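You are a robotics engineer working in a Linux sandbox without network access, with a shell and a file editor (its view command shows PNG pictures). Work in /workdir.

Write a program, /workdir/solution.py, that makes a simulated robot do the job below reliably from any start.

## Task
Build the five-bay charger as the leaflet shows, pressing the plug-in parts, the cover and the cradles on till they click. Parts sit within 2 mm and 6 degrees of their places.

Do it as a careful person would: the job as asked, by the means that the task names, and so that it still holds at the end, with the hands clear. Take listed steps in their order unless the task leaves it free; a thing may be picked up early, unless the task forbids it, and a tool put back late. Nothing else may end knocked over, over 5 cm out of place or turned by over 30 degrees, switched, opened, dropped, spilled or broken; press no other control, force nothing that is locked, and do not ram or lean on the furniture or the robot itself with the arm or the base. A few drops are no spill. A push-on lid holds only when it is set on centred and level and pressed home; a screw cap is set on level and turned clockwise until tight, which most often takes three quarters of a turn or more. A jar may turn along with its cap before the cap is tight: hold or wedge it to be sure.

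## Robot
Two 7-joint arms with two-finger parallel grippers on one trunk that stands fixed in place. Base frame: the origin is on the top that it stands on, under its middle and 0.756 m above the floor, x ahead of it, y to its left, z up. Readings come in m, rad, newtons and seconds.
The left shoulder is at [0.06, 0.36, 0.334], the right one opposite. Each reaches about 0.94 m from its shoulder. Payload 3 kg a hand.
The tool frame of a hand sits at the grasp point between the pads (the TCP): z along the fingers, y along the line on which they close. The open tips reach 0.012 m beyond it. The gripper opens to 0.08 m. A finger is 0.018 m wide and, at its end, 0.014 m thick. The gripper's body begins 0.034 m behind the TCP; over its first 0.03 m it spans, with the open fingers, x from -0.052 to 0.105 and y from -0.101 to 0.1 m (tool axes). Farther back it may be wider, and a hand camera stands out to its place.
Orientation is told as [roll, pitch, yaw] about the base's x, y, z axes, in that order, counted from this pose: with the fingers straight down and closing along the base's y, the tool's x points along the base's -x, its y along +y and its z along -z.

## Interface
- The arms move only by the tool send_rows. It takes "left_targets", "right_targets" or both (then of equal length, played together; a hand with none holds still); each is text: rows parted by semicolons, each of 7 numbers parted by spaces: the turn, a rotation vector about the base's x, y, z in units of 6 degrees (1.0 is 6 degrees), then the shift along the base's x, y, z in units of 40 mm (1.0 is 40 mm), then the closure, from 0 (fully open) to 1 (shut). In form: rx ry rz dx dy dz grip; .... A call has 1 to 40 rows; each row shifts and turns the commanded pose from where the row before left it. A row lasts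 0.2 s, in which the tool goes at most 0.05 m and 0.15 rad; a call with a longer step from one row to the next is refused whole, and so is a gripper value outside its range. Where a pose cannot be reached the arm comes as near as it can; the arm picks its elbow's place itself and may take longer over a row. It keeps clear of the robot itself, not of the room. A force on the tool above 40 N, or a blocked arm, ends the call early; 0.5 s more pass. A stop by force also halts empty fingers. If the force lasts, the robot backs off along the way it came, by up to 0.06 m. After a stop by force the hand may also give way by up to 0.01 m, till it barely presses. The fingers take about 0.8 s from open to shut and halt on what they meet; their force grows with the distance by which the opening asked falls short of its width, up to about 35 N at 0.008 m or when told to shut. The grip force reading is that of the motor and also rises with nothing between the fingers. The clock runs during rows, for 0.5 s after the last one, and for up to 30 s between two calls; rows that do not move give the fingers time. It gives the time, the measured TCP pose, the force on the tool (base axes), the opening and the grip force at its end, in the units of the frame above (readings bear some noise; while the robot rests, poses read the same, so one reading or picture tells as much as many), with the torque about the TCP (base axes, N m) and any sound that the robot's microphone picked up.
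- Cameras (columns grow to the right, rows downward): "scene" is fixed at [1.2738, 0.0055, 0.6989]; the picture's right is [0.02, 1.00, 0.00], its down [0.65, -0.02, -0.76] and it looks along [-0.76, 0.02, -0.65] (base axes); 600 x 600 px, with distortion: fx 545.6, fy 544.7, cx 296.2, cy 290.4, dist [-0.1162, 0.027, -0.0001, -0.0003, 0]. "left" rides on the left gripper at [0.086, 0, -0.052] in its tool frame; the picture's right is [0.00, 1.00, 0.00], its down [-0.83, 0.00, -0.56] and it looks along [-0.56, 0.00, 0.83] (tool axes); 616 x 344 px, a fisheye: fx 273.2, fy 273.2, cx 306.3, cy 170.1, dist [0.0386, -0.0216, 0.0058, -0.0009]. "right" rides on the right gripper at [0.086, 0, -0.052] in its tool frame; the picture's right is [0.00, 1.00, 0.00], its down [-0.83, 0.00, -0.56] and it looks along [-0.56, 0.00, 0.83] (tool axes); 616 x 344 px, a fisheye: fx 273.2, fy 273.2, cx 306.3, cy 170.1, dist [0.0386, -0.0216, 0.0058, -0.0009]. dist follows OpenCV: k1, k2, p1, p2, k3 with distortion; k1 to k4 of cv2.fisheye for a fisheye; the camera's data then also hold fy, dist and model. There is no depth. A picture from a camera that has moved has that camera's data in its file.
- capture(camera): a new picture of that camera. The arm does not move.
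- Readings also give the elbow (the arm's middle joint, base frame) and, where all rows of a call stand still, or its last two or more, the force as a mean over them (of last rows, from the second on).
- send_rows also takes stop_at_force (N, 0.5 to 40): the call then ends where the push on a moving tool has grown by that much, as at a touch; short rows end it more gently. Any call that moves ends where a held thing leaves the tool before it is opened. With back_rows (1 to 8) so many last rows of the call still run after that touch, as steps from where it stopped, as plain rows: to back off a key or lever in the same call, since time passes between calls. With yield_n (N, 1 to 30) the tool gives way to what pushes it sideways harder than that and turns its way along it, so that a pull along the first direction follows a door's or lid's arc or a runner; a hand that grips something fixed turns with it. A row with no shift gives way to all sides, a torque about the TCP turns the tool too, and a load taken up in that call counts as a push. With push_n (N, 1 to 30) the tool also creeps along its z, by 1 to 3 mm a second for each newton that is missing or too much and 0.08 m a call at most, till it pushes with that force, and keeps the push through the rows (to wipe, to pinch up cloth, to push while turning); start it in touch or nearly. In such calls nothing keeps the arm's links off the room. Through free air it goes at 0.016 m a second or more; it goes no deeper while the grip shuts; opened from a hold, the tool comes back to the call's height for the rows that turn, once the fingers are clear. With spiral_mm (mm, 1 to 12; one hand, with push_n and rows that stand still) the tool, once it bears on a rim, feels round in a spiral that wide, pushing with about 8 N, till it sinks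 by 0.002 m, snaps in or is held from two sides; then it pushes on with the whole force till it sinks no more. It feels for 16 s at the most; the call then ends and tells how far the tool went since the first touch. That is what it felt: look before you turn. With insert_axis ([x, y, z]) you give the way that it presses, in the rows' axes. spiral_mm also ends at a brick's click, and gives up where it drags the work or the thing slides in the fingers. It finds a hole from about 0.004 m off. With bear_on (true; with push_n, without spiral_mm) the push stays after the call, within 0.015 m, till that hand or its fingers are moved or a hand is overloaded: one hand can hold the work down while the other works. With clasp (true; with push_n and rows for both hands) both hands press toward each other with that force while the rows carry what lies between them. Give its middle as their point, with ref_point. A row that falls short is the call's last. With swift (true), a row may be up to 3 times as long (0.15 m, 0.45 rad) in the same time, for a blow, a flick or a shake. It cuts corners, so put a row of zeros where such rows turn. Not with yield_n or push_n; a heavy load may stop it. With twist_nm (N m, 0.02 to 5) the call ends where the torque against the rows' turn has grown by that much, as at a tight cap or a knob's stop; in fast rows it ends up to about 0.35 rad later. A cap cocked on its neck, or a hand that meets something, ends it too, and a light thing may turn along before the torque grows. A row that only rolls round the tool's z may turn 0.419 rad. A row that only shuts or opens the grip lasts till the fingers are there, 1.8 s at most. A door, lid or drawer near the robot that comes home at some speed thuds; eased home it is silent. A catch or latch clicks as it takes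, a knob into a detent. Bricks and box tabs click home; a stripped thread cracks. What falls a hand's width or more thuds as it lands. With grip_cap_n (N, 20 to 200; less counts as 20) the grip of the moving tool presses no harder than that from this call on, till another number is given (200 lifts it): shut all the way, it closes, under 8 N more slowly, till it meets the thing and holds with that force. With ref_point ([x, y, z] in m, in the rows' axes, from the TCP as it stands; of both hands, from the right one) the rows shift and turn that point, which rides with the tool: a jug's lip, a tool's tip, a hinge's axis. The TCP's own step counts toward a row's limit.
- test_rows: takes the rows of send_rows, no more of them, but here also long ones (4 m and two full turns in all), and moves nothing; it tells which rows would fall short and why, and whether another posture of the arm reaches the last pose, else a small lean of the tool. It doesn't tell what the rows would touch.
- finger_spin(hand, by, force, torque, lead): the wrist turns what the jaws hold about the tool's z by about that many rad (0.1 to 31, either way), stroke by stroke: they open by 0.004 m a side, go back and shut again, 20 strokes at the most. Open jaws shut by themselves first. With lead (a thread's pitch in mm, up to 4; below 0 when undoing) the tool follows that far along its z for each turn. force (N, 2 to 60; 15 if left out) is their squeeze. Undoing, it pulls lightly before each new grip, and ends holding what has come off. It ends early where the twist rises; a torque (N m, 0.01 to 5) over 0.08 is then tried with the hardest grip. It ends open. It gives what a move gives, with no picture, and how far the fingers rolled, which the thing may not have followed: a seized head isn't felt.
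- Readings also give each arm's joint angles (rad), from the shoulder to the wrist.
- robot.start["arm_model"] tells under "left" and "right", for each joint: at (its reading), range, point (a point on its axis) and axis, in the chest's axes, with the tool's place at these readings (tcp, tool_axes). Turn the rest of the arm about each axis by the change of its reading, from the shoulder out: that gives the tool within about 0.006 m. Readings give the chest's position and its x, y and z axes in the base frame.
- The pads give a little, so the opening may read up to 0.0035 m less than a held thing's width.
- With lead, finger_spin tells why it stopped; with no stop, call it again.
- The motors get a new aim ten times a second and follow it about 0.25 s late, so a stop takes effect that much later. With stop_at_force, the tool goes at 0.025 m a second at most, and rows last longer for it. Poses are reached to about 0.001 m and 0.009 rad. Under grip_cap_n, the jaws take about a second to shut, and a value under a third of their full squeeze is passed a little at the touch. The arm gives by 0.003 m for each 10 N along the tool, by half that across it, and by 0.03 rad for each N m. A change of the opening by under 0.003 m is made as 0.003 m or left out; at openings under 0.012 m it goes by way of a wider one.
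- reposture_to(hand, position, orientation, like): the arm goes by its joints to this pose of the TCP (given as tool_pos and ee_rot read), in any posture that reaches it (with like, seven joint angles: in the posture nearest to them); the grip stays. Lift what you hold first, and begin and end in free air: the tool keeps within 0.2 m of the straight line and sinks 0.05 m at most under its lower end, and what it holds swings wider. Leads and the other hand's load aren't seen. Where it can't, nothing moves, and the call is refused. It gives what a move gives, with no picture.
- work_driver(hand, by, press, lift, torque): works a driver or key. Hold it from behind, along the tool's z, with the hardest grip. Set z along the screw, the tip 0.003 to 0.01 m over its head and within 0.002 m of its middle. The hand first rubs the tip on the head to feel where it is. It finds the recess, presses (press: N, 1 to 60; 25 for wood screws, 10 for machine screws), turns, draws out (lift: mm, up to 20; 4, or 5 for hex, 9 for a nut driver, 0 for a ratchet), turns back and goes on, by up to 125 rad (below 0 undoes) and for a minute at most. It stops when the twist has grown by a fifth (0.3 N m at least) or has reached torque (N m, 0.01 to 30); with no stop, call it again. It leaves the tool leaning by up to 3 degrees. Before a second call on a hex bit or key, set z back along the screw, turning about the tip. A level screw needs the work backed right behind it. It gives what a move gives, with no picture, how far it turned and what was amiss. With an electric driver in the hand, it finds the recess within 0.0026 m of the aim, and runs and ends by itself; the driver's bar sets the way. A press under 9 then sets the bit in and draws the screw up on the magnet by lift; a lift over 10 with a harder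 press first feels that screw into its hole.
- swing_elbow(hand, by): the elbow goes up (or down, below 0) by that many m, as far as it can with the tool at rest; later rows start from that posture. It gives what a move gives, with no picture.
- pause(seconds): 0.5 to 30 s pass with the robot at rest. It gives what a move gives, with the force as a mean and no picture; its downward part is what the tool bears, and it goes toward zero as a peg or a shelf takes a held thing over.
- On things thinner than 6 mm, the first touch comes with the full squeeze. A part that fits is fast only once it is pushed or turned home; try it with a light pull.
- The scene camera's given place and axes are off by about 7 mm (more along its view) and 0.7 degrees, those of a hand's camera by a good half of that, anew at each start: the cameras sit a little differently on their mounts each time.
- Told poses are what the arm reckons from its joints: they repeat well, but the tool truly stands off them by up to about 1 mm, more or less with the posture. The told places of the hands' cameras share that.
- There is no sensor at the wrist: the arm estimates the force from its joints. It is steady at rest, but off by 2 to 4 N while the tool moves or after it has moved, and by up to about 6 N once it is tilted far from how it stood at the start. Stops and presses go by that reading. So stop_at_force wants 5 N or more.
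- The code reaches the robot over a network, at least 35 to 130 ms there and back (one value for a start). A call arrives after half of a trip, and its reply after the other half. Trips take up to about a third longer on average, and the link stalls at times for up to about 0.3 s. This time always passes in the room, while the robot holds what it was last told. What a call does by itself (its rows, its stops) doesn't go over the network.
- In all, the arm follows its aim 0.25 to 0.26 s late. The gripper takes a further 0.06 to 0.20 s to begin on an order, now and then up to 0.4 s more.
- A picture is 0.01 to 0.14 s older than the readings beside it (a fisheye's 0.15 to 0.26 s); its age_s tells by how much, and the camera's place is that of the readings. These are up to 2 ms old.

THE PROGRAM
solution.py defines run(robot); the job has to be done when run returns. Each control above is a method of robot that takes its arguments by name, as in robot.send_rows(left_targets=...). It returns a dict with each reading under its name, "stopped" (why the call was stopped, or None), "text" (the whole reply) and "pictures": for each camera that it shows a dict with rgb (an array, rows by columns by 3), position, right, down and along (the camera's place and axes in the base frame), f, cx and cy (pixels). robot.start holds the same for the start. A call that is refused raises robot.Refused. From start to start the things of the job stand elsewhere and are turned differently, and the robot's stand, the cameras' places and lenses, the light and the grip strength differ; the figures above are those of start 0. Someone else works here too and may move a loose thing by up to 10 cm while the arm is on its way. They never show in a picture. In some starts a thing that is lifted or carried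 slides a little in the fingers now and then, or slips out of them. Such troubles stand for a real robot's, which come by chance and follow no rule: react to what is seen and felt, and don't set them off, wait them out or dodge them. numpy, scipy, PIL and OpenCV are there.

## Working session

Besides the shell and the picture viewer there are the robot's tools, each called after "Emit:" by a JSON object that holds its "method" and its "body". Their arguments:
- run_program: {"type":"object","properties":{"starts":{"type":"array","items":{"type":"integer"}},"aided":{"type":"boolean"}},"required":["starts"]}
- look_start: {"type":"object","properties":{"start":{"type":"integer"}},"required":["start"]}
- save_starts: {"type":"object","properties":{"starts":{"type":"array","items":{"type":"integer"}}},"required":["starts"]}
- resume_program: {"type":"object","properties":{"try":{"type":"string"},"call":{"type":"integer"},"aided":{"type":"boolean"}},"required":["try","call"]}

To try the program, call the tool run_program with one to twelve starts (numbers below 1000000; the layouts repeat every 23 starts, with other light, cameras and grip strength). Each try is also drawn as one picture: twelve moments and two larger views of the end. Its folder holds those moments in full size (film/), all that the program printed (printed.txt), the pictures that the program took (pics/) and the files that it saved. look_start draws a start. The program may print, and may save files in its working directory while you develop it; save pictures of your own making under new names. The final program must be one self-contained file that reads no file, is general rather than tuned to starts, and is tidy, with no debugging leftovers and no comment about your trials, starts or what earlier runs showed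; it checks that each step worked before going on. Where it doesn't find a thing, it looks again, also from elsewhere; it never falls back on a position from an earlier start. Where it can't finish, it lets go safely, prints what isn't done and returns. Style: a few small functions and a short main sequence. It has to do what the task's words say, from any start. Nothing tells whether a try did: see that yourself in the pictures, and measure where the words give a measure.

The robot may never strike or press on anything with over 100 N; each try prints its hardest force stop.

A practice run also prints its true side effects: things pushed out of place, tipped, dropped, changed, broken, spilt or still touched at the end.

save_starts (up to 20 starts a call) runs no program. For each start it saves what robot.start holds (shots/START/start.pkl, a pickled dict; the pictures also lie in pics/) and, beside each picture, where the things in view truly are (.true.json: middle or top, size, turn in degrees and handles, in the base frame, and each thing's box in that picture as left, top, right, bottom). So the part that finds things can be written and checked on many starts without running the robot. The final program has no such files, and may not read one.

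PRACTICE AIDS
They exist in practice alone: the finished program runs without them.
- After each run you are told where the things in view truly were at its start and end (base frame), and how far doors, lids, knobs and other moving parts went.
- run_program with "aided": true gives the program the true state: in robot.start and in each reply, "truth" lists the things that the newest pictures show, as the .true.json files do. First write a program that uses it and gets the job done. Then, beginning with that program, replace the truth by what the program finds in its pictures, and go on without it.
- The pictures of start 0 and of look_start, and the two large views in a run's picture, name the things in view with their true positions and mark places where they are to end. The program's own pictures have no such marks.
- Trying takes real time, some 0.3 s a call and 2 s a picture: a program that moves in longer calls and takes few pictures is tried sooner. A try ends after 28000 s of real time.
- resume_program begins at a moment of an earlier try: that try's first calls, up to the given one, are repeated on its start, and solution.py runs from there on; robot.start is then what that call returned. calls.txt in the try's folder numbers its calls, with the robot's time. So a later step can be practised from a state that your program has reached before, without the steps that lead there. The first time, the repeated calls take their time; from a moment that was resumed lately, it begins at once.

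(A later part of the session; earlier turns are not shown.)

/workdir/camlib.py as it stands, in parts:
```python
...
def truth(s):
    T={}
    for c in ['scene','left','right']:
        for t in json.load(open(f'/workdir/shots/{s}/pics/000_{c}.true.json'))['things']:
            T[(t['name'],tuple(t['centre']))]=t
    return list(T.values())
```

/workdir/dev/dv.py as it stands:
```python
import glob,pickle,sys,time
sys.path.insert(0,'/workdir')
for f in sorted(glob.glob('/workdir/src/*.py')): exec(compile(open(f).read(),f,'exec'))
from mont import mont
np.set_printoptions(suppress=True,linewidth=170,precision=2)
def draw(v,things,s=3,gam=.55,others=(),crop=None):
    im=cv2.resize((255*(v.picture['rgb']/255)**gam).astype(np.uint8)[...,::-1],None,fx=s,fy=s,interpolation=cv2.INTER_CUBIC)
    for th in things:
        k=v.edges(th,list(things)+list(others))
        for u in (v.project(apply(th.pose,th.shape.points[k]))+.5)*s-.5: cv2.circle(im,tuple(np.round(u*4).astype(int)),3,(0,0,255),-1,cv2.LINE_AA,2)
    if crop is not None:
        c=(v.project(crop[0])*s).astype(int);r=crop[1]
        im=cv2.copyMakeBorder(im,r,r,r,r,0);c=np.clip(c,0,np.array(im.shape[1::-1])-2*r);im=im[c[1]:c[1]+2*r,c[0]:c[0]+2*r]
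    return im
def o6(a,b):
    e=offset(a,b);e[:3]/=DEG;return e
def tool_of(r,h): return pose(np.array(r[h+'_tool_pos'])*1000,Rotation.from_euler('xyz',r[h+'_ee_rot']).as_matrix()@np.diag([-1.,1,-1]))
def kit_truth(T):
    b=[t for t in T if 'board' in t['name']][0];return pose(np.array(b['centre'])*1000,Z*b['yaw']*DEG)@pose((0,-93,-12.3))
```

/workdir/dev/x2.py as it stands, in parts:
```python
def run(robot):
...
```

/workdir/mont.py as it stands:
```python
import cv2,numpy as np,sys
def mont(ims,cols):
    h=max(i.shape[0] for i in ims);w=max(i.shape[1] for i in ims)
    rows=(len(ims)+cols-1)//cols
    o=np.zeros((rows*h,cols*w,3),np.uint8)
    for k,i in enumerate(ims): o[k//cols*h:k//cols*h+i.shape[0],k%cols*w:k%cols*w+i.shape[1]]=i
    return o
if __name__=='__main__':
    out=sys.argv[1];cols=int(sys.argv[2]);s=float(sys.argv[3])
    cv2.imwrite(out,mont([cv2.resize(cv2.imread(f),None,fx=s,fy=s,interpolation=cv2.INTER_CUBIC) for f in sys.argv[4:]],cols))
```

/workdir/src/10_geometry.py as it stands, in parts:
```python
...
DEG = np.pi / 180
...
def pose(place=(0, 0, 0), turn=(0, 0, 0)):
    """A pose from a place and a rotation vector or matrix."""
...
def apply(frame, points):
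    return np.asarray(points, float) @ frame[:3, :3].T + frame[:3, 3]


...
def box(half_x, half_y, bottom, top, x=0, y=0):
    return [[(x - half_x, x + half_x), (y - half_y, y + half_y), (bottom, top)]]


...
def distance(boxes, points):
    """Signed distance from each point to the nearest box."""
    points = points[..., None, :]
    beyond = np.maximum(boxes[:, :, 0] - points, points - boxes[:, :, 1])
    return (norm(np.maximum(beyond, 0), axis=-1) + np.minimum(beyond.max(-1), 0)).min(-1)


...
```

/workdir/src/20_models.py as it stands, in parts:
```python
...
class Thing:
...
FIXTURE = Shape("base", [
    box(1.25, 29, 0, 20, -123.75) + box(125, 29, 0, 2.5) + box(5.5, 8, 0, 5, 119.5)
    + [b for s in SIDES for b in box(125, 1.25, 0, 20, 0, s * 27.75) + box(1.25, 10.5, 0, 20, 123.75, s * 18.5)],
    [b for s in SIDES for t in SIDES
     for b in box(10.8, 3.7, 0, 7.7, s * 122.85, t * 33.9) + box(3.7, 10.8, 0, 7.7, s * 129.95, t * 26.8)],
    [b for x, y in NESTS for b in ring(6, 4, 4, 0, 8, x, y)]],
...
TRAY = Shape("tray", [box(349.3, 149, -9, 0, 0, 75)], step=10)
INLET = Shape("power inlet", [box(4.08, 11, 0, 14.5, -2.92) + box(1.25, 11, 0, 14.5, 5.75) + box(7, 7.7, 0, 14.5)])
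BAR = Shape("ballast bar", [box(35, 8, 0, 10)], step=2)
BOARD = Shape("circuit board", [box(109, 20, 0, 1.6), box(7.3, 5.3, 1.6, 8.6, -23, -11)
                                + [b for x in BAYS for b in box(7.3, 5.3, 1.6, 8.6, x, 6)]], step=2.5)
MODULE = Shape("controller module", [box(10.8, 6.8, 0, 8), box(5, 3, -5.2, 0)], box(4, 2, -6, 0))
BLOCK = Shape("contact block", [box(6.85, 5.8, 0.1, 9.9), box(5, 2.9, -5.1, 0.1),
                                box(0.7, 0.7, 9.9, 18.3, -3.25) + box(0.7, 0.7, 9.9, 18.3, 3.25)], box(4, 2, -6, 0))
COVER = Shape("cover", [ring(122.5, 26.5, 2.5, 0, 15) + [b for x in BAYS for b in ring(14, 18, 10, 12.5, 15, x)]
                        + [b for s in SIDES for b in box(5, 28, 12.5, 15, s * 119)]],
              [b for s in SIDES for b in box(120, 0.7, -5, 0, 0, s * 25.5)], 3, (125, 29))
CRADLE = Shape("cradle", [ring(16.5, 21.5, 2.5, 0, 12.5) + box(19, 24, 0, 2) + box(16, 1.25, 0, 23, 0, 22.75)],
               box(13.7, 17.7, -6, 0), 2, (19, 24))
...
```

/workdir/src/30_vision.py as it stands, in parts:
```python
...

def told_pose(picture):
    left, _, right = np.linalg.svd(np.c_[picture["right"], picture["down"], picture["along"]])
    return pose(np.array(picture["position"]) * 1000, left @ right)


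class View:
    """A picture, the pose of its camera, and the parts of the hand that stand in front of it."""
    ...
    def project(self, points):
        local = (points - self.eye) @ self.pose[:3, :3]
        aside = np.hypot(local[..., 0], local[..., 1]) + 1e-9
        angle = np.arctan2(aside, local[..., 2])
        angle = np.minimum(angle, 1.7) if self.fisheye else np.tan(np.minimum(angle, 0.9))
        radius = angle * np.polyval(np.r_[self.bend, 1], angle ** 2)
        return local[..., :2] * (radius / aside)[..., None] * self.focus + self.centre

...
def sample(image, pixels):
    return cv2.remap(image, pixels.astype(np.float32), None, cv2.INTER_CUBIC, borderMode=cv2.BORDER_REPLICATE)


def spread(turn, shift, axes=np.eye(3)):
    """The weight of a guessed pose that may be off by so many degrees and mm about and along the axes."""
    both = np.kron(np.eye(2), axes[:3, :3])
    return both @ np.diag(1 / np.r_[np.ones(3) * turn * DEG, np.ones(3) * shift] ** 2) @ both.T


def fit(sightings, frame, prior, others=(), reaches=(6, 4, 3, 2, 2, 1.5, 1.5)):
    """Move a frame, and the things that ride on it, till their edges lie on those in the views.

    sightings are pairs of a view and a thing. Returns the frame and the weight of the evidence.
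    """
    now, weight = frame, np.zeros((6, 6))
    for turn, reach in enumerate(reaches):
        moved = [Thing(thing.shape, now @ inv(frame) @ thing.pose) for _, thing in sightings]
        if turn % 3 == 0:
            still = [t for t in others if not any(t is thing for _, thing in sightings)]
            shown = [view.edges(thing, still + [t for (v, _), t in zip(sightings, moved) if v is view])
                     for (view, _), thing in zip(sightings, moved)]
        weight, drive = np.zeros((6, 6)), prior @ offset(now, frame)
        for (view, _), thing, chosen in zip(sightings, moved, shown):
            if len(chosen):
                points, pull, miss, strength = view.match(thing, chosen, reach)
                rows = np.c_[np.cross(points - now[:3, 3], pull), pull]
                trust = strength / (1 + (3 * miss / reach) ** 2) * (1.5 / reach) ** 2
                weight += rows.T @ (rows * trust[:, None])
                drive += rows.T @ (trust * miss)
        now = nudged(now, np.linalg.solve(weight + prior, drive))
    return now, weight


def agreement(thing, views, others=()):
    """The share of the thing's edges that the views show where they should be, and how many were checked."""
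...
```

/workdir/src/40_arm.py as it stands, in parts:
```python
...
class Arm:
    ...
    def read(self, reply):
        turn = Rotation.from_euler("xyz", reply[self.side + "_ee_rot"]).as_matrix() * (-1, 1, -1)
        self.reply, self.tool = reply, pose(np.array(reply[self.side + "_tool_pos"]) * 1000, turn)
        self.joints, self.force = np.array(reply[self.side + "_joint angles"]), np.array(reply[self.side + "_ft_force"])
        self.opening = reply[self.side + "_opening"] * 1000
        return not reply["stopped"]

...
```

Emit:
{"method": "run_program", "body": {"starts": [4,5], "aided": true}}

```text
start 4: the program ran to its end; ended at 84 s after 91 calls; force stops 0; side effects: none; picture: runs/008_start4/film.png
truly, at the start (base frame, m): power inlet middle [0.305, 0.038, 0.015], turned -147.0 degrees; ballast bar middle [0.355, 0.086, 0.013], turned -161.0 degrees; ballast bar middle [0.682, 0.407, 0.013], turned -73.0 degrees; charger circuit board middle [0.56, 0.217, 0.02], turned 52.0 degrees; contact block middle [0.844, 0.238, 0.005], turned -14.0 degrees; contact block middle [0.821, 0.267, 0.01], turned -150.0 degrees; contact block middle [0.776, 0.508, 0.006], turned -51.0 degrees; contact block middle [0.661, 0.362, 0.014], turned 35.0 degrees; contact block middle [0.721, 0.35, 0.014], turned 48.0 degrees; controller module middle [0.841, 0.362, 0.015], turned 175.0 degrees; charger cover middle [0.494, 0.268, 0.021], turned 52.0 degrees; charger cradle middle [0.671, 0.102, 0.022], turned 133.0 degrees; charger cradle middle [0.554, -0.028, 0.022], turned 132.0 degrees; charger cradle middle [0.413, -0.062, 0.022], turned -108.0 degrees; charger cradle middle [0.479, 0.072, 0.022], turned 124.0 degrees; charger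 cradle middle [0.469, -0.136, 0.022], turned -50.0 degrees
truly, at the end (base frame, m): power inlet middle [0.305, 0.038, 0.015], turned -147.0 degrees; ballast bar middle [0.355, 0.086, 0.013], turned -161.0 degrees; ballast bar middle [0.682, 0.407, 0.013], turned -73.0 degrees; charger circuit board middle [0.56, 0.217, 0.02], turned 52.0 degrees; contact block middle [0.844, 0.238, 0.005], turned -14.0 degrees; contact block middle [0.821, 0.267, 0.01], turned -150.0 degrees; contact block middle [0.776, 0.508, 0.006], turned -51.0 degrees; contact block middle [0.661, 0.362, 0.014], turned 35.0 degrees; contact block middle [0.721, 0.35, 0.014], turned 48.0 degrees; controller module middle [0.841, 0.362, 0.015], turned 175.0 degrees; charger cover middle [0.494, 0.268, 0.021], turned 52.0 degrees; charger cradle middle [0.671, 0.102, 0.022], turned 133.0 degrees; charger cradle middle [0.554, -0.028, 0.022], turned 132.0 degrees; charger cradle middle [0.413, -0.062, 0.022], turned -108.0 degrees; charger cradle middle [0.479, 0.072, 0.022], turned 124.0 degrees; charger cradle middle [0.469, -0.136, 0.022], turned -50.0 degrees

start 5: the program ran to its end; ended at 92 s after 95 calls; force stops 0; side effects: none; picture: runs/008_start5/film.png
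truly, at the start (base frame, m): power inlet middle [0.336, -0.004, 0.009], turned -88.0 degrees; ballast bar middle [0.3, 0.102, 0.007], turned -23.0 degrees; ballast bar middle [0.678, 0.367, 0.007], turned -139.0 degrees; charger circuit board middle [0.55, 0.161, 0.014], turned 38.0 degrees; contact block middle [0.809, 0.244, 0.008], turned 70.0 degrees; contact block middle [0.839, 0.21, 0.008], turned 106.0 degrees; contact block middle [0.608, 0.153, 0.008], turned -141.0 degrees; contact block middle [0.773, 0.139, 0.008], turned -18.0 degrees; contact block middle [0.762, 0.309, 0.008], turned -131.0 degrees; controller module middle [0.89, 0.349, 0.0], turned 29.0 degrees; charger cover middle [0.498, 0.227, 0.016], turned 38.0 degrees; charger cradle middle [0.568, -0.033, 0.016], turned -11.0 degrees; charger cradle middle [0.372, -0.124, 0.016], turned 111.0 degrees; charger cradle middle [0.411, -0.178, 0.011], turned -52.0 degrees; charger cradle middle [0.412, 0.004, 0.016], turned 38.0 degrees; charger cradle middle [0.24, -0.022, 0.015], turned 161.0 degrees
truly, at the end (base frame, m): power inlet middle [0.336, -0.004, 0.009], turned -88.0 degrees; ballast bar middle [0.3, 0.102, 0.007], turned -23.0 degrees; ballast bar middle [0.678, 0.367, 0.007], turned -139.0 degrees; charger circuit board middle [0.55, 0.161, 0.014], turned 38.0 degrees; contact block middle [0.809, 0.244, 0.008], turned 70.0 degrees; contact block middle [0.839, 0.21, 0.008], turned 106.0 degrees; contact block middle [0.608, 0.153, 0.008], turned -141.0 degrees; contact block middle [0.773, 0.139, 0.008], turned -18.0 degrees; contact block middle [0.762, 0.309, 0.008], turned -131.0 degrees; controller module middle [0.89, 0.349, 0.0], turned 29.0 degrees; charger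 cover middle [0.498, 0.227, 0.016], turned 38.0 degrees; charger cradle middle [0.568, -0.033, 0.016], turned -11.0 degrees; charger cradle middle [0.372, -0.124, 0.016], turned 111.0 degrees; charger cradle middle [0.411, -0.178, 0.011], turned -52.0 degrees; charger cradle middle [0.412, 0.004, 0.016], turned 38.0 degrees; charger cradle middle [0.24, -0.022, 0.015], turned 161.0 degrees
```

Emit:
{"method": "run_program", "body": {"starts": [2,3,6,8,9,13,14,17], "aided": true}}

```text
start 2: the program ran to its end; ended at 90 s after 95 calls; force stops 0; side effects: none; picture: runs/009_start2/film.png
truly, at the start (base frame, m): power inlet middle [0.319, -0.054, 0.014], turned -104.0 degrees; ballast bar middle [0.304, 0.062, 0.012], turned 149.0 degrees; ballast bar middle [0.614, 0.405, 0.012], turned 112.0 degrees; charger circuit board middle [0.511, 0.169, 0.019], turned 51.0 degrees; contact block middle [0.818, 0.252, 0.004], turned 78.0 degrees; contact block middle [0.734, 0.218, 0.013], turned -156.0 degrees; contact block middle [0.754, 0.373, 0.014], turned -98.0 degrees; contact block middle [0.796, 0.158, 0.004], turned -106.0 degrees; contact block middle [0.77, 0.255, 0.013], turned 41.0 degrees; controller module middle [0.734, 0.421, 0.014], turned -72.0 degrees; charger cover middle [0.421, 0.207, 0.021], turned -125.0 degrees; charger cradle middle [0.546, -0.036, 0.022], turned -38.0 degrees; charger cradle middle [0.446, -0.097, 0.022], turned 51.0 degrees; charger cradle middle [0.46, -0.181, 0.018], turned 69.0 degrees; charger cradle middle [0.269, 0.003, 0.022], turned -42.0 degrees; charger cradle middle [0.401, -0.018, 0.022], turned -138.0 degrees
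truly, at the end (base frame, m): power inlet middle [0.319, -0.054, 0.014], turned -104.0 degrees; ballast bar middle [0.304, 0.062, 0.012], turned 149.0 degrees; ballast bar middle [0.614, 0.405, 0.012], turned 112.0 degrees; charger circuit board middle [0.511, 0.169, 0.019], turned 51.0 degrees; contact block middle [0.818, 0.252, 0.004], turned 78.0 degrees; contact block middle [0.734, 0.218, 0.013], turned -156.0 degrees; contact block middle [0.754, 0.373, 0.014], turned -98.0 degrees; contact block middle [0.796, 0.158, 0.004], turned -106.0 degrees; contact block middle [0.77, 0.255, 0.013], turned 41.0 degrees; controller module middle [0.734, 0.421, 0.014], turned -72.0 degrees; charger cover middle [0.421, 0.207, 0.021], turned -125.0 degrees; charger cradle middle [0.546, -0.036, 0.022], turned -38.0 degrees; charger cradle middle [0.446, -0.097, 0.022], turned 51.0 degrees; charger cradle middle [0.46, -0.181, 0.018], turned 69.0 degrees; charger cradle middle [0.269, 0.003, 0.022], turned -42.0 degrees; charger cradle middle [0.401, -0.018, 0.022], turned -138.0 degrees

start 3: the program ran to its end; ended at 96 s after 91 calls; force stops 0; side effects: none; picture: runs/009_start3/film.png
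truly, at the start (base frame, m): power inlet middle [0.235, -0.114, 0.007], turned 113.0 degrees; ballast bar middle [0.289, -0.041, 0.005], turned 138.0 degrees; ballast bar middle [0.65, 0.071, 0.005], turned -72.0 degrees; charger circuit board middle [0.483, -0.034, 0.012], turned 15.0 degrees; contact block middle [0.7, 0.032, 0.006], turned 66.0 degrees; contact block middle [0.674, -0.172, -0.002], turned -173.0 degrees; contact block middle [0.753, 0.069, 0.006], turned -111.0 degrees; contact block middle [0.716, -0.137, 0.006], turned 46.0 degrees; contact block middle [0.772, -0.164, -0.003], turned -46.0 degrees; controller module middle [0.751, 0.016, 0.007], turned -19.0 degrees; charger cover middle [0.462, 0.047, 0.013], turned 15.0 degrees; charger cradle middle [0.342, -0.229, 0.014], turned 116.0 degrees; charger cradle middle [0.176, -0.099, 0.014], turned -179.0 degrees; charger cradle middle [0.218, -0.268, 0.014], turned -48.0 degrees; charger cradle middle [0.335, -0.106, 0.014], turned -170.0 degrees; charger cradle middle [0.426, -0.237, 0.01], turned 70.0 degrees
truly, at the end (base frame, m): power inlet middle [0.235, -0.114, 0.007], turned 113.0 degrees; ballast bar middle [0.289, -0.041, 0.005], turned 138.0 degrees; ballast bar middle [0.65, 0.071, 0.005], turned -72.0 degrees; charger circuit board middle [0.483, -0.034, 0.012], turned 15.0 degrees; contact block middle [0.7, 0.032, 0.006], turned 66.0 degrees; contact block middle [0.674, -0.172, -0.002], turned -173.0 degrees; contact block middle [0.753, 0.069, 0.006], turned -111.0 degrees; contact block middle [0.716, -0.137, 0.006], turned 46.0 degrees; contact block middle [0.772, -0.164, -0.003], turned -46.0 degrees; controller module middle [0.751, 0.016, 0.007], turned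 -19.0 degrees; charger cover middle [0.462, 0.047, 0.013], turned 15.0 degrees; charger cradle middle [0.342, -0.229, 0.014], turned 116.0 degrees; charger cradle middle [0.176, -0.099, 0.014], turned -179.0 degrees; charger cradle middle [0.218, -0.268, 0.014], turned -48.0 degrees; charger cradle middle [0.335, -0.106, 0.014], turned -170.0 degrees; charger cradle middle [0.426, -0.237, 0.01], turned 70.0 degrees

start 6: the program ran to its end; ended at 91 s after 91 calls; force stops 0; side effects: none; picture: runs/009_start6/film.png
truly, at the start (base frame, m): power inlet middle [0.268, 0.021, 0.007], turned -11.0 degrees; ballast bar middle [0.339, 0.064, 0.004], turned -93.0 degrees; ballast bar middle [0.596, 0.311, 0.004], turned 85.0 degrees; charger circuit board middle [0.531, 0.126, 0.012], turned 41.0 degrees; contact block middle [0.779, 0.076, -0.004], turned 9.0 degrees; contact block middle [0.807, 0.179, 0.005], turned 14.0 degrees; contact block middle [0.826, 0.316, 0.005], turned 31.0 degrees; contact block middle [0.784, 0.238, 0.005], turned 21.0 degrees; contact block middle [0.784, 0.131, 0.005], turned 23.0 degrees; controller module middle [0.82, 0.352, -0.003], turned -56.0 degrees; charger cover middle [0.476, 0.19, 0.013], turned 41.0 degrees; charger cradle middle [0.563, -0.065, 0.014], turned -83.0 degrees; charger cradle middle [0.32, -0.038, 0.014], turned -27.0 degrees; charger cradle middle [0.41, -0.212, 0.011], turned -11.0 degrees; charger cradle middle [0.234, -0.052, 0.014], turned 63.0 degrees; charger cradle middle [0.398, 0.002, 0.014], turned -35.0 degrees
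truly, at the end (base frame, m): power inlet middle [0.268, 0.021, 0.007], turned -11.0 degrees; ballast bar middle [0.339, 0.064, 0.004], turned -93.0 degrees; ballast bar middle [0.596, 0.311, 0.004], turned 85.0 degrees; charger circuit board middle [0.531, 0.126, 0.012], turned 41.0 degrees; contact block middle [0.779, 0.076, -0.004], turned 9.0 degrees; contact block middle [0.807, 0.179, 0.005], turned 14.0 degrees; contact block middle [0.826, 0.316, 0.005], turned 31.0 degrees; contact block middle [0.784, 0.238, 0.005], turned 21.0 degrees; contact block middle [0.784, 0.131, 0.005], turned 23.0 degrees; controller module middle [0.82, 0.352, -0.003], turned -56.0 degrees; charger cover middle [0.476, 0.19, 0.013], turned 41.0 degrees; charger cradle middle [0.563, -0.065, 0.014], turned -83.0 degrees; charger cradle middle [0.32, -0.038, 0.014], turned -27.0 degrees; charger cradle middle [0.41, -0.212, 0.011], turned -11.0 degrees; charger cradle middle [0.234, -0.052, 0.014], turned 63.0 degrees; charger cradle middle [0.398, 0.002, 0.014], turned -35.0 degrees

start 8: the program ran to its end; ended at 82 s after 91 calls; force stops 0; side effects: none; picture: runs/009_start8/film.png
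truly, at the start (base frame, m): power inlet middle [0.311, 0.092, 0.014], turned 7.0 degrees; ballast bar middle [0.427, 0.123, 0.012], turned 130.0 degrees; ballast bar middle [0.63, 0.397, 0.012], turned 109.0 degrees; charger circuit board middle [0.559, 0.232, 0.019], turned 55.0 degrees; contact block middle [0.799, 0.388, 0.013], turned -119.0 degrees; contact block middle [0.682, 0.362, 0.013], turned 71.0 degrees; contact block middle [0.645, 0.487, 0.013], turned 151.0 degrees; contact block middle [0.824, 0.32, 0.013], turned -8.0 degrees; contact block middle [0.735, 0.343, 0.013], turned 98.0 degrees; controller module middle [0.77, 0.208, 0.009], turned -49.0 degrees; charger cover middle [0.49, 0.281, 0.02], turned 55.0 degrees; charger cradle middle [0.655, 0.085, 0.021], turned -147.0 degrees; charger cradle middle [0.325, -0.007, 0.021], turned 120.0 degrees; charger cradle middle [0.508, -0.076, 0.021], turned 153.0 degrees; charger cradle middle [0.486, 0.063, 0.021], turned 55.0 degrees; charger cradle middle [0.408, -0.015, 0.021], turned 163.0 degrees
truly, at the end (base frame, m): power inlet middle [0.311, 0.092, 0.014], turned 7.0 degrees; ballast bar middle [0.427, 0.123, 0.012], turned 130.0 degrees; ballast bar middle [0.63, 0.397, 0.012], turned 109.0 degrees; charger circuit board middle [0.559, 0.232, 0.019], turned 55.0 degrees; contact block middle [0.714, 0.438, 0.013], turned -119.0 degrees; contact block middle [0.682, 0.362, 0.013], turned 71.0 degrees; contact block middle [0.645, 0.487, 0.013], turned 151.0 degrees; contact block middle [0.824, 0.32, 0.013], turned -8.0 degrees; contact block middle [0.735, 0.343, 0.013], turned 98.0 degrees; controller module middle [0.77, 0.208, 0.009], turned -49.0 degrees; charger cover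 middle [0.49, 0.281, 0.02], turned 55.0 degrees; charger cradle middle [0.655, 0.085, 0.021], turned -147.0 degrees; charger cradle middle [0.325, -0.007, 0.021], turned 120.0 degrees; charger cradle middle [0.508, -0.076, 0.021], turned 153.0 degrees; charger cradle middle [0.486, 0.063, 0.021], turned 55.0 degrees; charger cradle middle [0.408, -0.015, 0.021], turned 163.0 degrees

start 9: the program ran to its end; ended at 101 s after 91 calls; force stops 0; side effects: none; picture: runs/009_start9/film.png
truly, at the start (base frame, m): power inlet middle [0.45, 0.118, 0.013], turned 46.0 degrees; ballast bar middle [0.391, 0.119, 0.01], turned 31.0 degrees; ballast bar middle [0.744, 0.393, 0.01], turned -105.0 degrees; charger circuit board middle [0.572, 0.206, 0.018], turned 36.0 degrees; contact block middle [0.776, 0.286, 0.011], turned -59.0 degrees; contact block middle [0.862, 0.199, 0.002], turned -78.0 degrees; contact block middle [0.883, 0.352, 0.011], turned 14.0 degrees; contact block middle [0.803, 0.136, 0.002], turned -151.0 degrees; contact block middle [0.886, 0.214, 0.003], turned 175.0 degrees; controller module middle [0.731, 0.126, 0.012], turned -11.0 degrees; charger cover middle [0.522, 0.273, 0.019], turned 36.0 degrees; charger cradle middle [0.56, -0.027, 0.016], turned 32.0 degrees; charger cradle middle [0.331, 0.049, 0.02], turned -162.0 degrees; charger cradle middle [0.402, -0.147, 0.016], turned 56.0 degrees; charger cradle middle [0.271, 0.1, 0.02], turned 29.0 degrees; charger cradle middle [0.355, -0.026, 0.02], turned -151.0 degrees
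truly, at the end (base frame, m): power inlet middle [0.45, 0.118, 0.013], turned 46.0 degrees; ballast bar middle [0.391, 0.119, 0.01], turned 31.0 degrees; ballast bar middle [0.744, 0.393, 0.01], turned -105.0 degrees; charger circuit board middle [0.572, 0.206, 0.018], turned 36.0 degrees; contact block middle [0.776, 0.286, 0.011], turned -59.0 degrees; contact block middle [0.862, 0.199, 0.002], turned -78.0 degrees; contact block middle [0.883, 0.352, 0.011], turned 14.0 degrees; contact block middle [0.803, 0.136, 0.002], turned -151.0 degrees; contact block middle [0.886, 0.214, 0.003], turned 175.0 degrees; controller module middle [0.731, 0.126, 0.012], turned -11.0 degrees; charger cover middle [0.522, 0.273, 0.019], turned 36.0 degrees; charger cradle middle [0.56, -0.027, 0.016], turned 32.0 degrees; charger cradle middle [0.331, 0.049, 0.02], turned -162.0 degrees; charger cradle middle [0.402, -0.147, 0.016], turned 56.0 degrees; charger cradle middle [0.271, 0.1, 0.02], turned 29.0 degrees; charger cradle middle [0.355, -0.026, 0.02], turned -151.0 degrees

start 13: the program ran to its end; ended at 88 s after 91 calls; force stops 0; side effects: none; picture: runs/009_start13/film.png
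truly, at the start (base frame, m): power inlet middle [0.196, 0.034, 0.009], turned -6.0 degrees; ballast bar middle [0.295, 0.026, 0.007], turned 27.0 degrees; ballast bar middle [0.667, 0.299, 0.007], turned 86.0 degrees; charger circuit board middle [0.509, 0.116, 0.014], turned 31.0 degrees; contact block middle [0.768, 0.046, -0.001], turned -114.0 degrees; contact block middle [0.689, 0.2, 0.008], turned 164.0 degrees; contact block middle [0.647, -0.01, 0.0], turned -152.0 degrees; contact block middle [0.808, 0.06, -0.001], turned 84.0 degrees; contact block middle [0.839, 0.079, -0.001], turned 144.0 degrees; controller module middle [0.736, 0.31, 0.009], turned 98.0 degrees; charger cover middle [0.474, 0.196, 0.016], turned 22.0 degrees; charger cradle middle [0.414, -0.076, 0.017], turned 31.0 degrees; charger cradle middle [0.345, -0.148, 0.017], turned -108.0 degrees; charger cradle middle [0.454, -0.13, 0.011], turned -58.0 degrees; charger cradle middle [0.357, -0.016, 0.017], turned -3.0 degrees; charger cradle middle [0.236, 0.079, 0.017], turned 76.0 degrees
truly, at the end (base frame, m): power inlet middle [0.196, 0.034, 0.009], turned -6.0 degrees; ballast bar middle [0.295, 0.026, 0.007], turned 27.0 degrees; ballast bar middle [0.667, 0.299, 0.007], turned 86.0 degrees; charger circuit board middle [0.509, 0.116, 0.014], turned 31.0 degrees; contact block middle [0.768, 0.046, -0.001], turned -114.0 degrees; contact block middle [0.689, 0.2, 0.008], turned 164.0 degrees; contact block middle [0.647, -0.01, 0.0], turned -152.0 degrees; contact block middle [0.808, 0.06, -0.001], turned 84.0 degrees; contact block middle [0.839, 0.079, -0.001], turned 144.0 degrees; controller module middle [0.736, 0.31, 0.009], turned 98.0 degrees; charger cover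 middle [0.474, 0.196, 0.016], turned 22.0 degrees; charger cradle middle [0.414, -0.076, 0.017], turned 31.0 degrees; charger cradle middle [0.325, -0.074, 0.017], turned -105.0 degrees; charger cradle middle [0.454, -0.13, 0.011], turned -58.0 degrees; charger cradle middle [0.357, -0.016, 0.017], turned -3.0 degrees; charger cradle middle [0.236, 0.079, 0.017], turned 76.0 degrees

start 14: the program ran to its end; ended at 88 s after 95 calls; force stops 0; side effects: none; picture: runs/009_start14/film.png
truly, at the start (base frame, m): power inlet middle [0.58, -0.022, 0.008], turned -124.0 degrees; ballast bar middle [0.363, 0.123, 0.011], turned -151.0 degrees; ballast bar middle [0.726, 0.333, 0.011], turned 38.0 degrees; charger circuit board middle [0.553, 0.177, 0.018], turned 34.0 degrees; contact block middle [0.814, 0.27, 0.012], turned 76.0 degrees; contact block middle [0.791, 0.226, 0.012], turned -180.0 degrees; contact block middle [0.709, 0.4, 0.012], turned 89.0 degrees; contact block middle [0.879, 0.157, 0.003], turned 22.0 degrees; contact block middle [0.79, 0.118, 0.004], turned -145.0 degrees; controller module middle [0.928, 0.236, 0.013], turned -84.0 degrees; charger cover middle [0.506, 0.247, 0.02], turned 34.0 degrees; charger cradle middle [0.443, 0.007, 0.02], turned 154.0 degrees; charger cradle middle [0.289, -0.021, 0.02], turned -101.0 degrees; charger cradle middle [0.382, -0.153, 0.018], turned -111.0 degrees; charger cradle middle [0.254, 0.064, 0.02], turned 37.0 degrees; charger cradle middle [0.442, -0.088, 0.02], turned 165.0 degrees
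truly, at the end (base frame, m): power inlet middle [0.58, -0.022, 0.008], turned -124.0 degrees; ballast bar middle [0.363, 0.123, 0.011], turned -151.0 degrees; ballast bar middle [0.726, 0.333, 0.011], turned 38.0 degrees; charger circuit board middle [0.553, 0.177, 0.018], turned 34.0 degrees; contact block middle [0.814, 0.27, 0.012], turned 76.0 degrees; contact block middle [0.791, 0.226, 0.012], turned -180.0 degrees; contact block middle [0.709, 0.4, 0.012], turned 89.0 degrees; contact block middle [0.879, 0.157, 0.003], turned 22.0 degrees; contact block middle [0.79, 0.118, 0.004], turned -145.0 degrees; controller module middle [0.928, 0.236, 0.013], turned -84.0 degrees; charger cover middle [0.506, 0.247, 0.02], turned 34.0 degrees; charger cradle middle [0.43, 0.068, 0.02], turned 146.0 degrees; charger cradle middle [0.289, -0.021, 0.02], turned -101.0 degrees; charger cradle middle [0.382, -0.153, 0.018], turned -111.0 degrees; charger cradle middle [0.254, 0.064, 0.02], turned 37.0 degrees; charger cradle middle [0.442, -0.088, 0.02], turned 165.0 degrees

start 17: the program ran to its end; ended at 91 s after 91 calls; force stops 0; side effects: none; picture: runs/009_start17/film.png
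truly, at the start (base frame, m): power inlet middle [0.309, -0.255, 0.007], turned 29.0 degrees; ballast bar middle [0.306, -0.012, 0.005], turned -146.0 degrees; ballast bar middle [0.687, 0.12, 0.005], turned -86.0 degrees; charger circuit board middle [0.492, -0.037, 0.012], turned 14.0 degrees; contact block middle [0.669, -0.152, 0.006], turned -139.0 degrees; contact block middle [0.731, 0.032, 0.006], turned 55.0 degrees; contact block middle [0.863, 0.041, -0.003], turned -13.0 degrees; contact block middle [0.68, -0.014, 0.006], turned -166.0 degrees; contact block middle [0.649, -0.046, 0.006], turned -30.0 degrees; controller module middle [0.807, 0.097, 0.007], turned 130.0 degrees; charger cover middle [0.471, 0.045, 0.013], turned 14.0 degrees; charger cradle middle [0.345, -0.193, 0.014], turned 14.0 degrees; charger cradle middle [0.276, -0.182, 0.014], turned -111.0 degrees; charger cradle middle [0.213, -0.226, 0.014], turned 14.0 degrees; charger cradle middle [0.607, -0.19, 0.012], turned 142.0 degrees; charger cradle middle [0.171, -0.076, 0.014], turned -114.0 degrees
truly, at the end (base frame, m): power inlet middle [0.309, -0.255, 0.007], turned 29.0 degrees; ballast bar middle [0.306, -0.012, 0.005], turned -146.0 degrees; ballast bar middle [0.687, 0.12, 0.005], turned -86.0 degrees; charger circuit board middle [0.492, -0.037, 0.012], turned 14.0 degrees; contact block middle [0.669, -0.152, 0.006], turned -139.0 degrees; contact block middle [0.731, 0.032, 0.006], turned 55.0 degrees; contact block middle [0.863, 0.041, -0.003], turned -13.0 degrees; contact block middle [0.68, -0.014, 0.006], turned -166.0 degrees; contact block middle [0.649, -0.046, 0.006], turned -30.0 degrees; controller module middle [0.807, 0.097, 0.007], turned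 130.0 degrees; charger cover middle [0.471, 0.045, 0.013], turned 14.0 degrees; charger cradle middle [0.345, -0.193, 0.014], turned 14.0 degrees; charger cradle middle [0.276, -0.182, 0.014], turned -111.0 degrees; charger cradle middle [0.213, -0.226, 0.014], turned 14.0 degrees; charger cradle middle [0.607, -0.19, 0.012], turned 142.0 degrees; charger cradle middle [0.171, -0.076, 0.014], turned -114.0 degrees
```

```bash
cd /workdir && cat > /tmp/m.py <<'E'
exec(open('/workdir/dev/dv.py').read())
T,D=pickle.load(open('runs/008_start5/data.pkl','rb'))
print([(d[0],d[1]) for d in D])
cv2.imwrite('v/a.png',mont([D[i][2]['rgb'][...,::-1] for i in (1,2,3,9,10,11,12,13,14,24,25,26,42,43,44)],3))
E
python3 /tmp/m.py
```

```text
[('park', 'scene'), ('park', 'left'), ('park', 'right'), ('survey', 'left'), ('survey', 'left'), ('survey', 'left'), ('survey', 'left'), ('survey', 'left'), ('survey', 'left'), ('survey', 'left'), ('survey', 'left'), ('survey', 'left'), ('survey', 'left'), ('survey', 'left'), ('survey', 'left'), ('survey', 'left'), ('survey', 'left'), ('survey', 'left'), ('kit', 'left'), ('kit', 'left'), ('kit', 'left'), ('finger', 'left'), ('finger', 'left'), ('finger', 'left'), (0, 'left'), (0, 'left'), (0, 'left'), (13, 'left'), (13, 'left'), (13, 'left'), (15, 'left'), (15, 'left'), (15, 'left'), (1, 'left'), (1, 'left'), (1, 'left'), (4, 'left'), (4, 'left'), (4, 'left'), (5, 'left'), (5, 'left'), (5, 'left'), (9, 'left'), (9, 'left'), (9, 'left')]
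```

View /workdir/v/a.png

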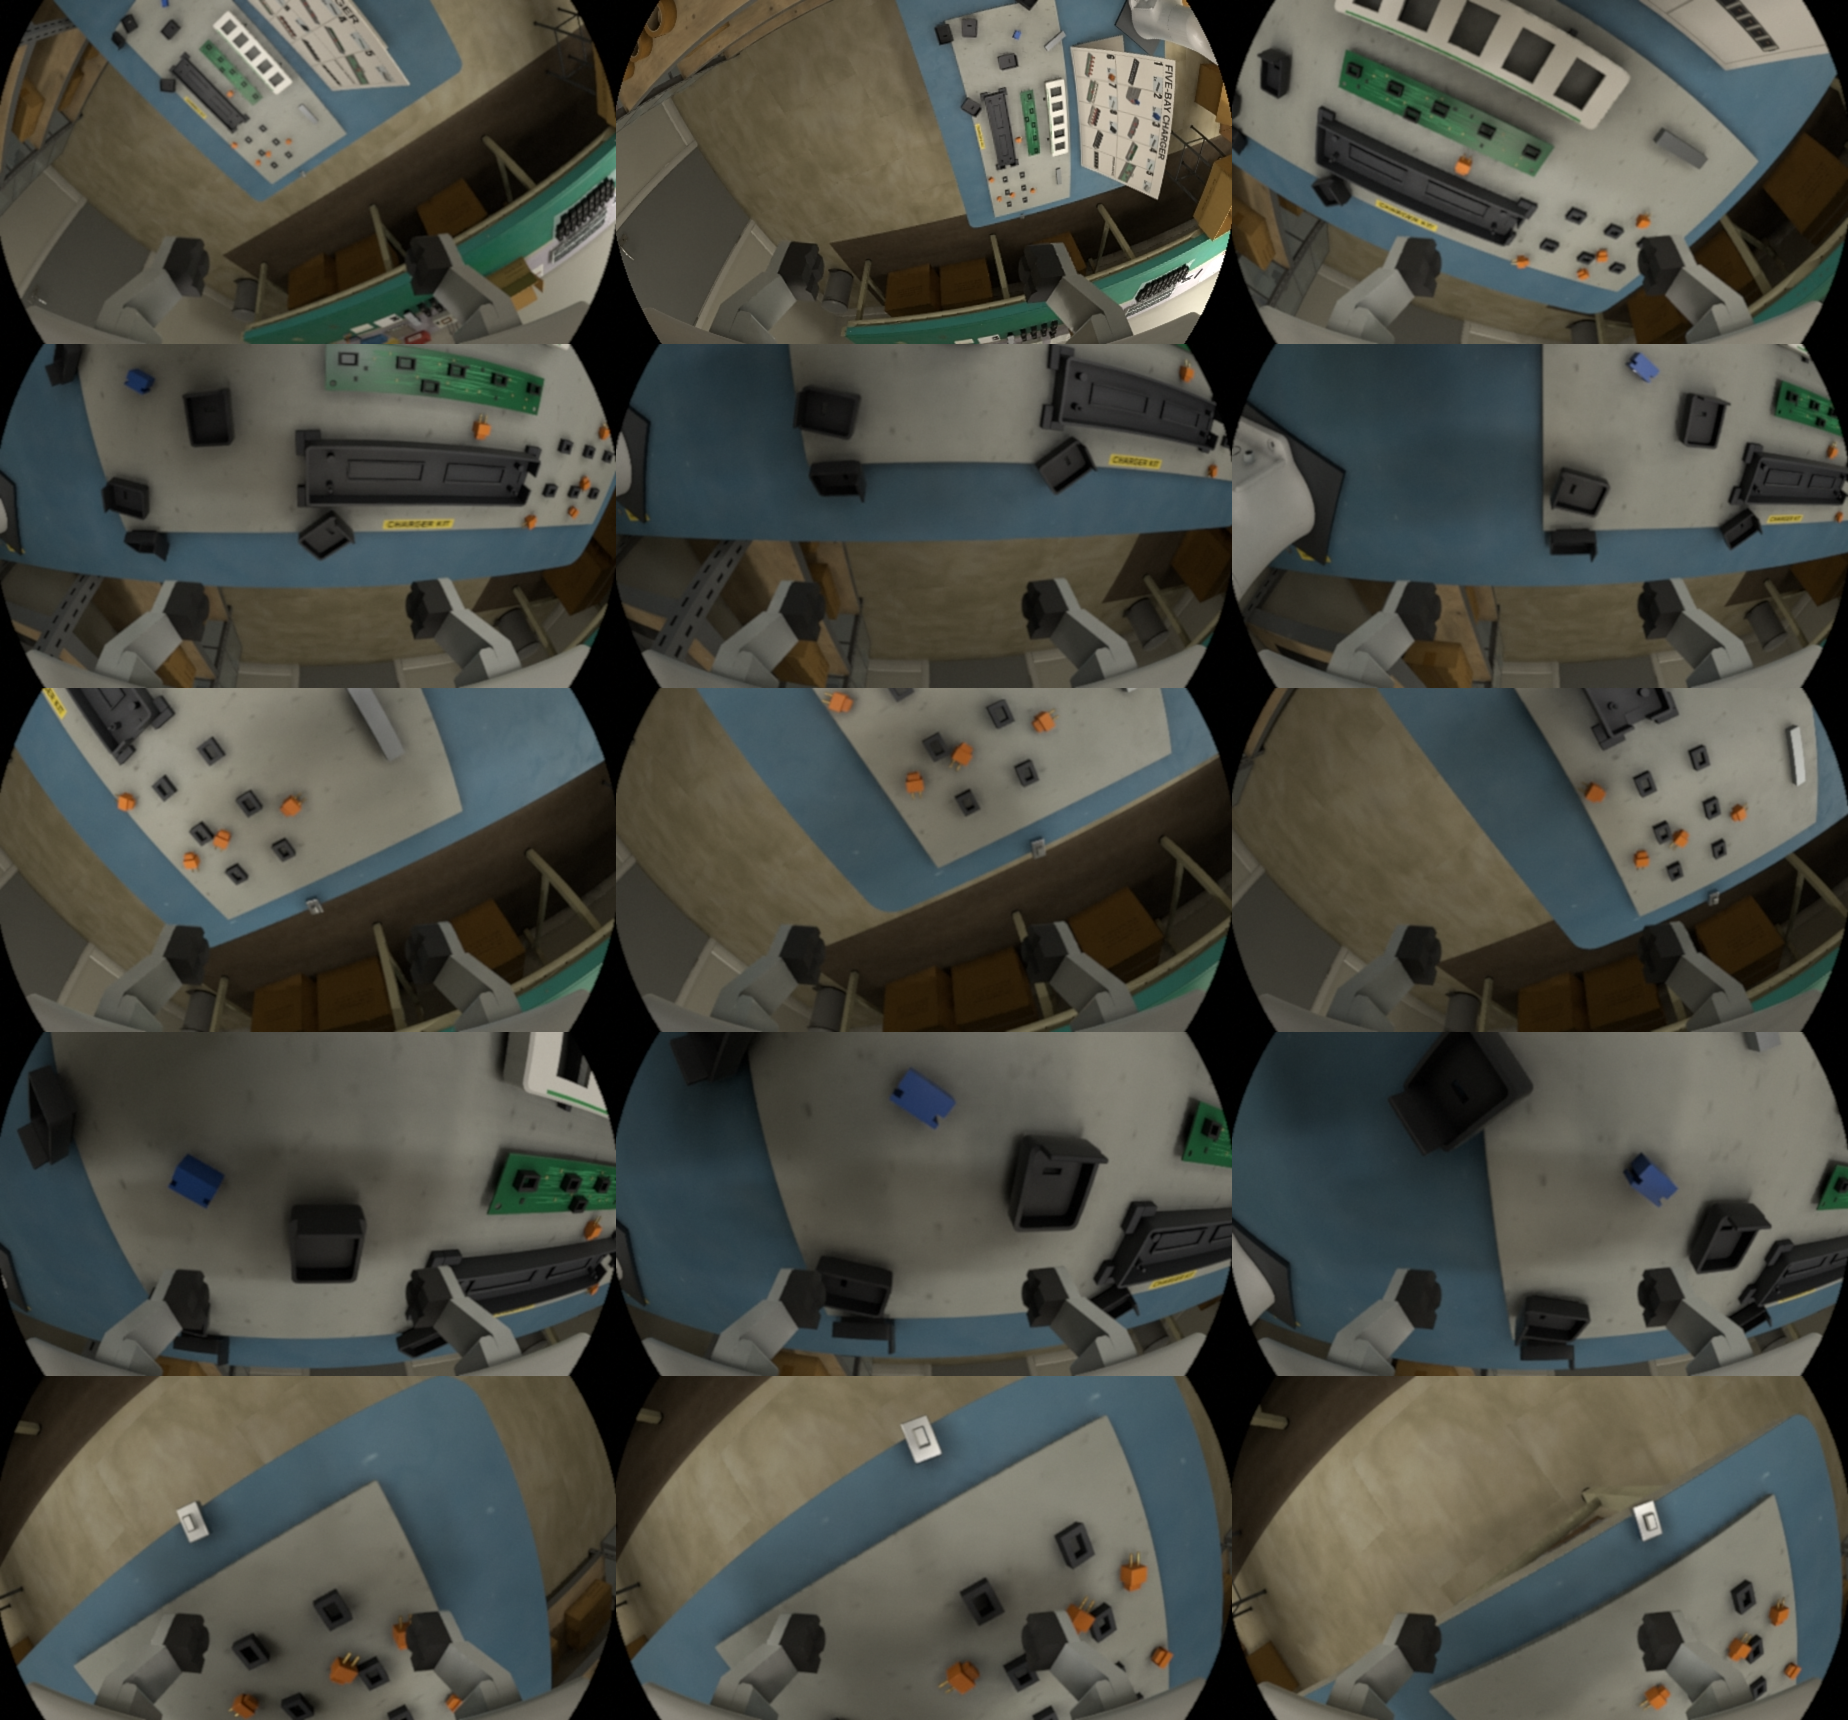

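```bash
cd /workdir
cat > src/50_finding.py <<'E'


# ---------------------------------------------------------------- finding things

def grid(xs, ys, z=0):
    return np.stack(np.broadcast_arrays(*np.meshgrid(xs, ys), z), -1).astype(float)


def find_kit(view):
    """The pose of the light tray with the dark base on it, from a view in the robot's frame."""
    plan = sample(view.image[..., 0], view.project(grid(np.arange(-100, 1200, 4), np.arange(-600, 800, 4))))
    cells = grid(np.arange(-400, 401, 4), np.arange(-400, 401, 4))
    guesses = []
    for heading in np.arange(0, 360, 3) * DEG:
        local = apply(pose(TRAY.middle * (1, 1, 0), -Z * heading), cells)
        outside, base = distance(TRAY.boxes, local), distance(np.array(box(127, 31, 0, 1)), local)
        sketch = np.where(outside > 0, 0.4, base > 0).astype(np.float32)
        near = outside < 25
        sketch = near * (sketch - sketch[near].mean())
        _, score, _, corner = cv2.minMaxLoc(cv2.matchTemplate(plan, sketch, cv2.TM_CCORR))
        guesses.append((score, pose((300 + 4 * corner[0], 4 * corner[1] - 200, 0), Z * heading)))
    best = max(guesses, key=lambda guess: guess[0])[1]
    options = []
    for turn in (0, np.pi):
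        kit = best @ pose(turn=Z * turn) @ pose(-TRAY.middle * (1, 1, 0))
        kit, _ = fit([(view, Thing(shape, kit)) for shape in (FIXTURE, TRAY)], kit, spread((1, 1, 3), 12), reaches=WIDE)
        options.append((agreement(Thing(FIXTURE, kit), [view])[0], kit))
    return max(options, key=lambda option: option[0])
E
python3 - <<'E'
p='/workdir/src/30_vision.py';s=open(p).read()
s=s.replace("def told_pose","NEAR = (6, 4, 3, 2, 2, 1.5, 1.5)\nWIDE = (16, 14, 12, 10, 8, 6) + NEAR\n\n\ndef told_pose").replace("reaches=(6, 4, 3, 2, 2, 1.5, 1.5)","reaches=NEAR")
open(p,'w').write(s)
E
cat >> dev/dv.py <<'E'
SETS={int(f.split('start')[1].split('/')[0]):f for f in glob.glob('/workdir/runs/00[89]_*/data.pkl')}
NAMES={'inlet':INLET,'bar':BAR,'board':BOARD,'block':BLOCK,'module':MODULE,'cover':COVER,'cradle':CRADLE}
E
cat > /tmp/t.py <<'E'
exec(open('/workdir/dev/dv.py').read())
from camlib import truth
for s in range(0,40):
    p=pickle.load(open(f'shots/{s}/start.pkl','rb'))['pictures']['scene'];K=kit_truth(truth(s))
    t=time.time();sc,k=find_kit(View(p,told_pose(p)));print(s,'%.2f %.1fs'%(sc,time.time()-t),o6(K,k).round(1))
E
python3 /tmp/t.py
```

```text
0 0.73 1.0s [-0.4 -0.1 -0.4 11.6 -3.5 -1.4]
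1 0.77 1.0s [ 0.4  1.   0.9 -3.5 -3.6 -0.7]
2 0.82 1.0s [-0.1 -0.1  0.5  5.1 -2.3  3.1]
3 0.76 1.0s [  0.8   1.    0.4 -10.8   1.4  12.3]
4 0.72 1.0s [  0.4   0.1   0.5  14.3  -0.8 -16.4]
5 0.78 1.0s [ 0.5  0.7  0.5 -2.3  2.9 11.6]
6 0.70 1.0s [-0.   0.8 -0.  -6.2  1.1  2.7]
7 0.75 1.0s [  0.9  -0.4   0.2   6.1   8.6 -13.2]
8 0.74 1.0s [-0.   0.5  0.   3.9 -3.7  7.3]
9 0.77 1.0s [-0.5  0.2  0.7 -0.7 -7.3  1.4]
10 0.69 1.0s [ -0.2   0.3   0.7  -0.9 -13.5  -4.1]
11 0.73 1.0s [  0.    0.4   0.4   9.5 -12.4  -3.8]
12 0.71 1.0s [  0.8   0.7  -0.1 -14.4  -4.6 -11.1]
13 0.78 1.0s [  1.4   0.3  -0.8 -12.   15.2 -12.4]
14 0.78 1.1s [-0.1  0.5 -0.2 -0.3  6.1  0.8]
15 0.72 1.0s [  0.9   1.3   0.3 -19.6  16.1  -2. ]
16 0.75 1.0s [-0.4  0.7 -0.3 -8.8 -3.1  0.1]
17 0.76 1.0s [  0.3  -0.1   0.4  -3.3  -9.2 -13.7]
18 0.74 1.0s [  0.6   1.4  -0.3 -17.1   2.4   8.5]
19 0.76 1.0s [ 0.1  0.4  0.2  8.4  1.8 -8.1]
20 0.75 1.0s [-0.9 -0.   0.3 -0.4 -8.9  2.3]
21 0.75 1.0s [  0.    1.4   1.   -5.6 -24.3   2.4]
22 0.76 1.0s [ -0.6   1.1   0.2 -27.8 -14.3  -4.8]
23 0.69 1.0s [  0.9   1.   -0.4 -21.9  27.2  -9. ]
24 0.72 1.0s [ -0.2   0.4   0.7 -10.   -6.  -15. ]
25 0.74 1.0s [ -0.1   0.7   0.2 -15.3  -1.   -9.5]
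26 0.75 1.0s [ 0.5  0.9 -0.3  2.6  8.  11.4]
27 0.76 1.0s [ 0.4  0.3 -0.7 -3.5 14.1  3.9]
28 0.69 1.0s [  0.6   0.2   0.7 -14.6  -1.1 -20. ]
29 0.75 1.1s [ 1.4  0.7 -0.1  2.6 28.3 -7.9]
30 0.74 1.1s [ 0.7  0.8 -0.4  1.4 -7.8  6. ]
31 0.72 1.0s [  0.1   0.5   0.2  -3.9  -4.9 -12.7]
32 0.79 1.1s [ 0.1  0.8 -0.   2.1 -1.9  2.1]
33 0.76 1.1s [  0.    0.4  -0.4   6.1  -2.4 -11.9]
34 0.71 1.1s [-0.1  0.5  0.1 -3.5  2.1  9.1]
35 0.73 1.1s [ 0.2  0.8  0.2 -8.  -3.2 -4.1]
36 0.79 1.1s [ 0.2  0.3 -0.4  5.4  0.5  2.3]
37 0.69 1.1s [  0.1  -0.3   1.1  10.5 -10.6  -2. ]
38 0.74 1.1s [ 0.1  0.6  1.2 -5.7  2.2  0.6]
39 0.69 1.1s [  0.5   1.2  -0.5 -11.4   0.6   1. ]
```

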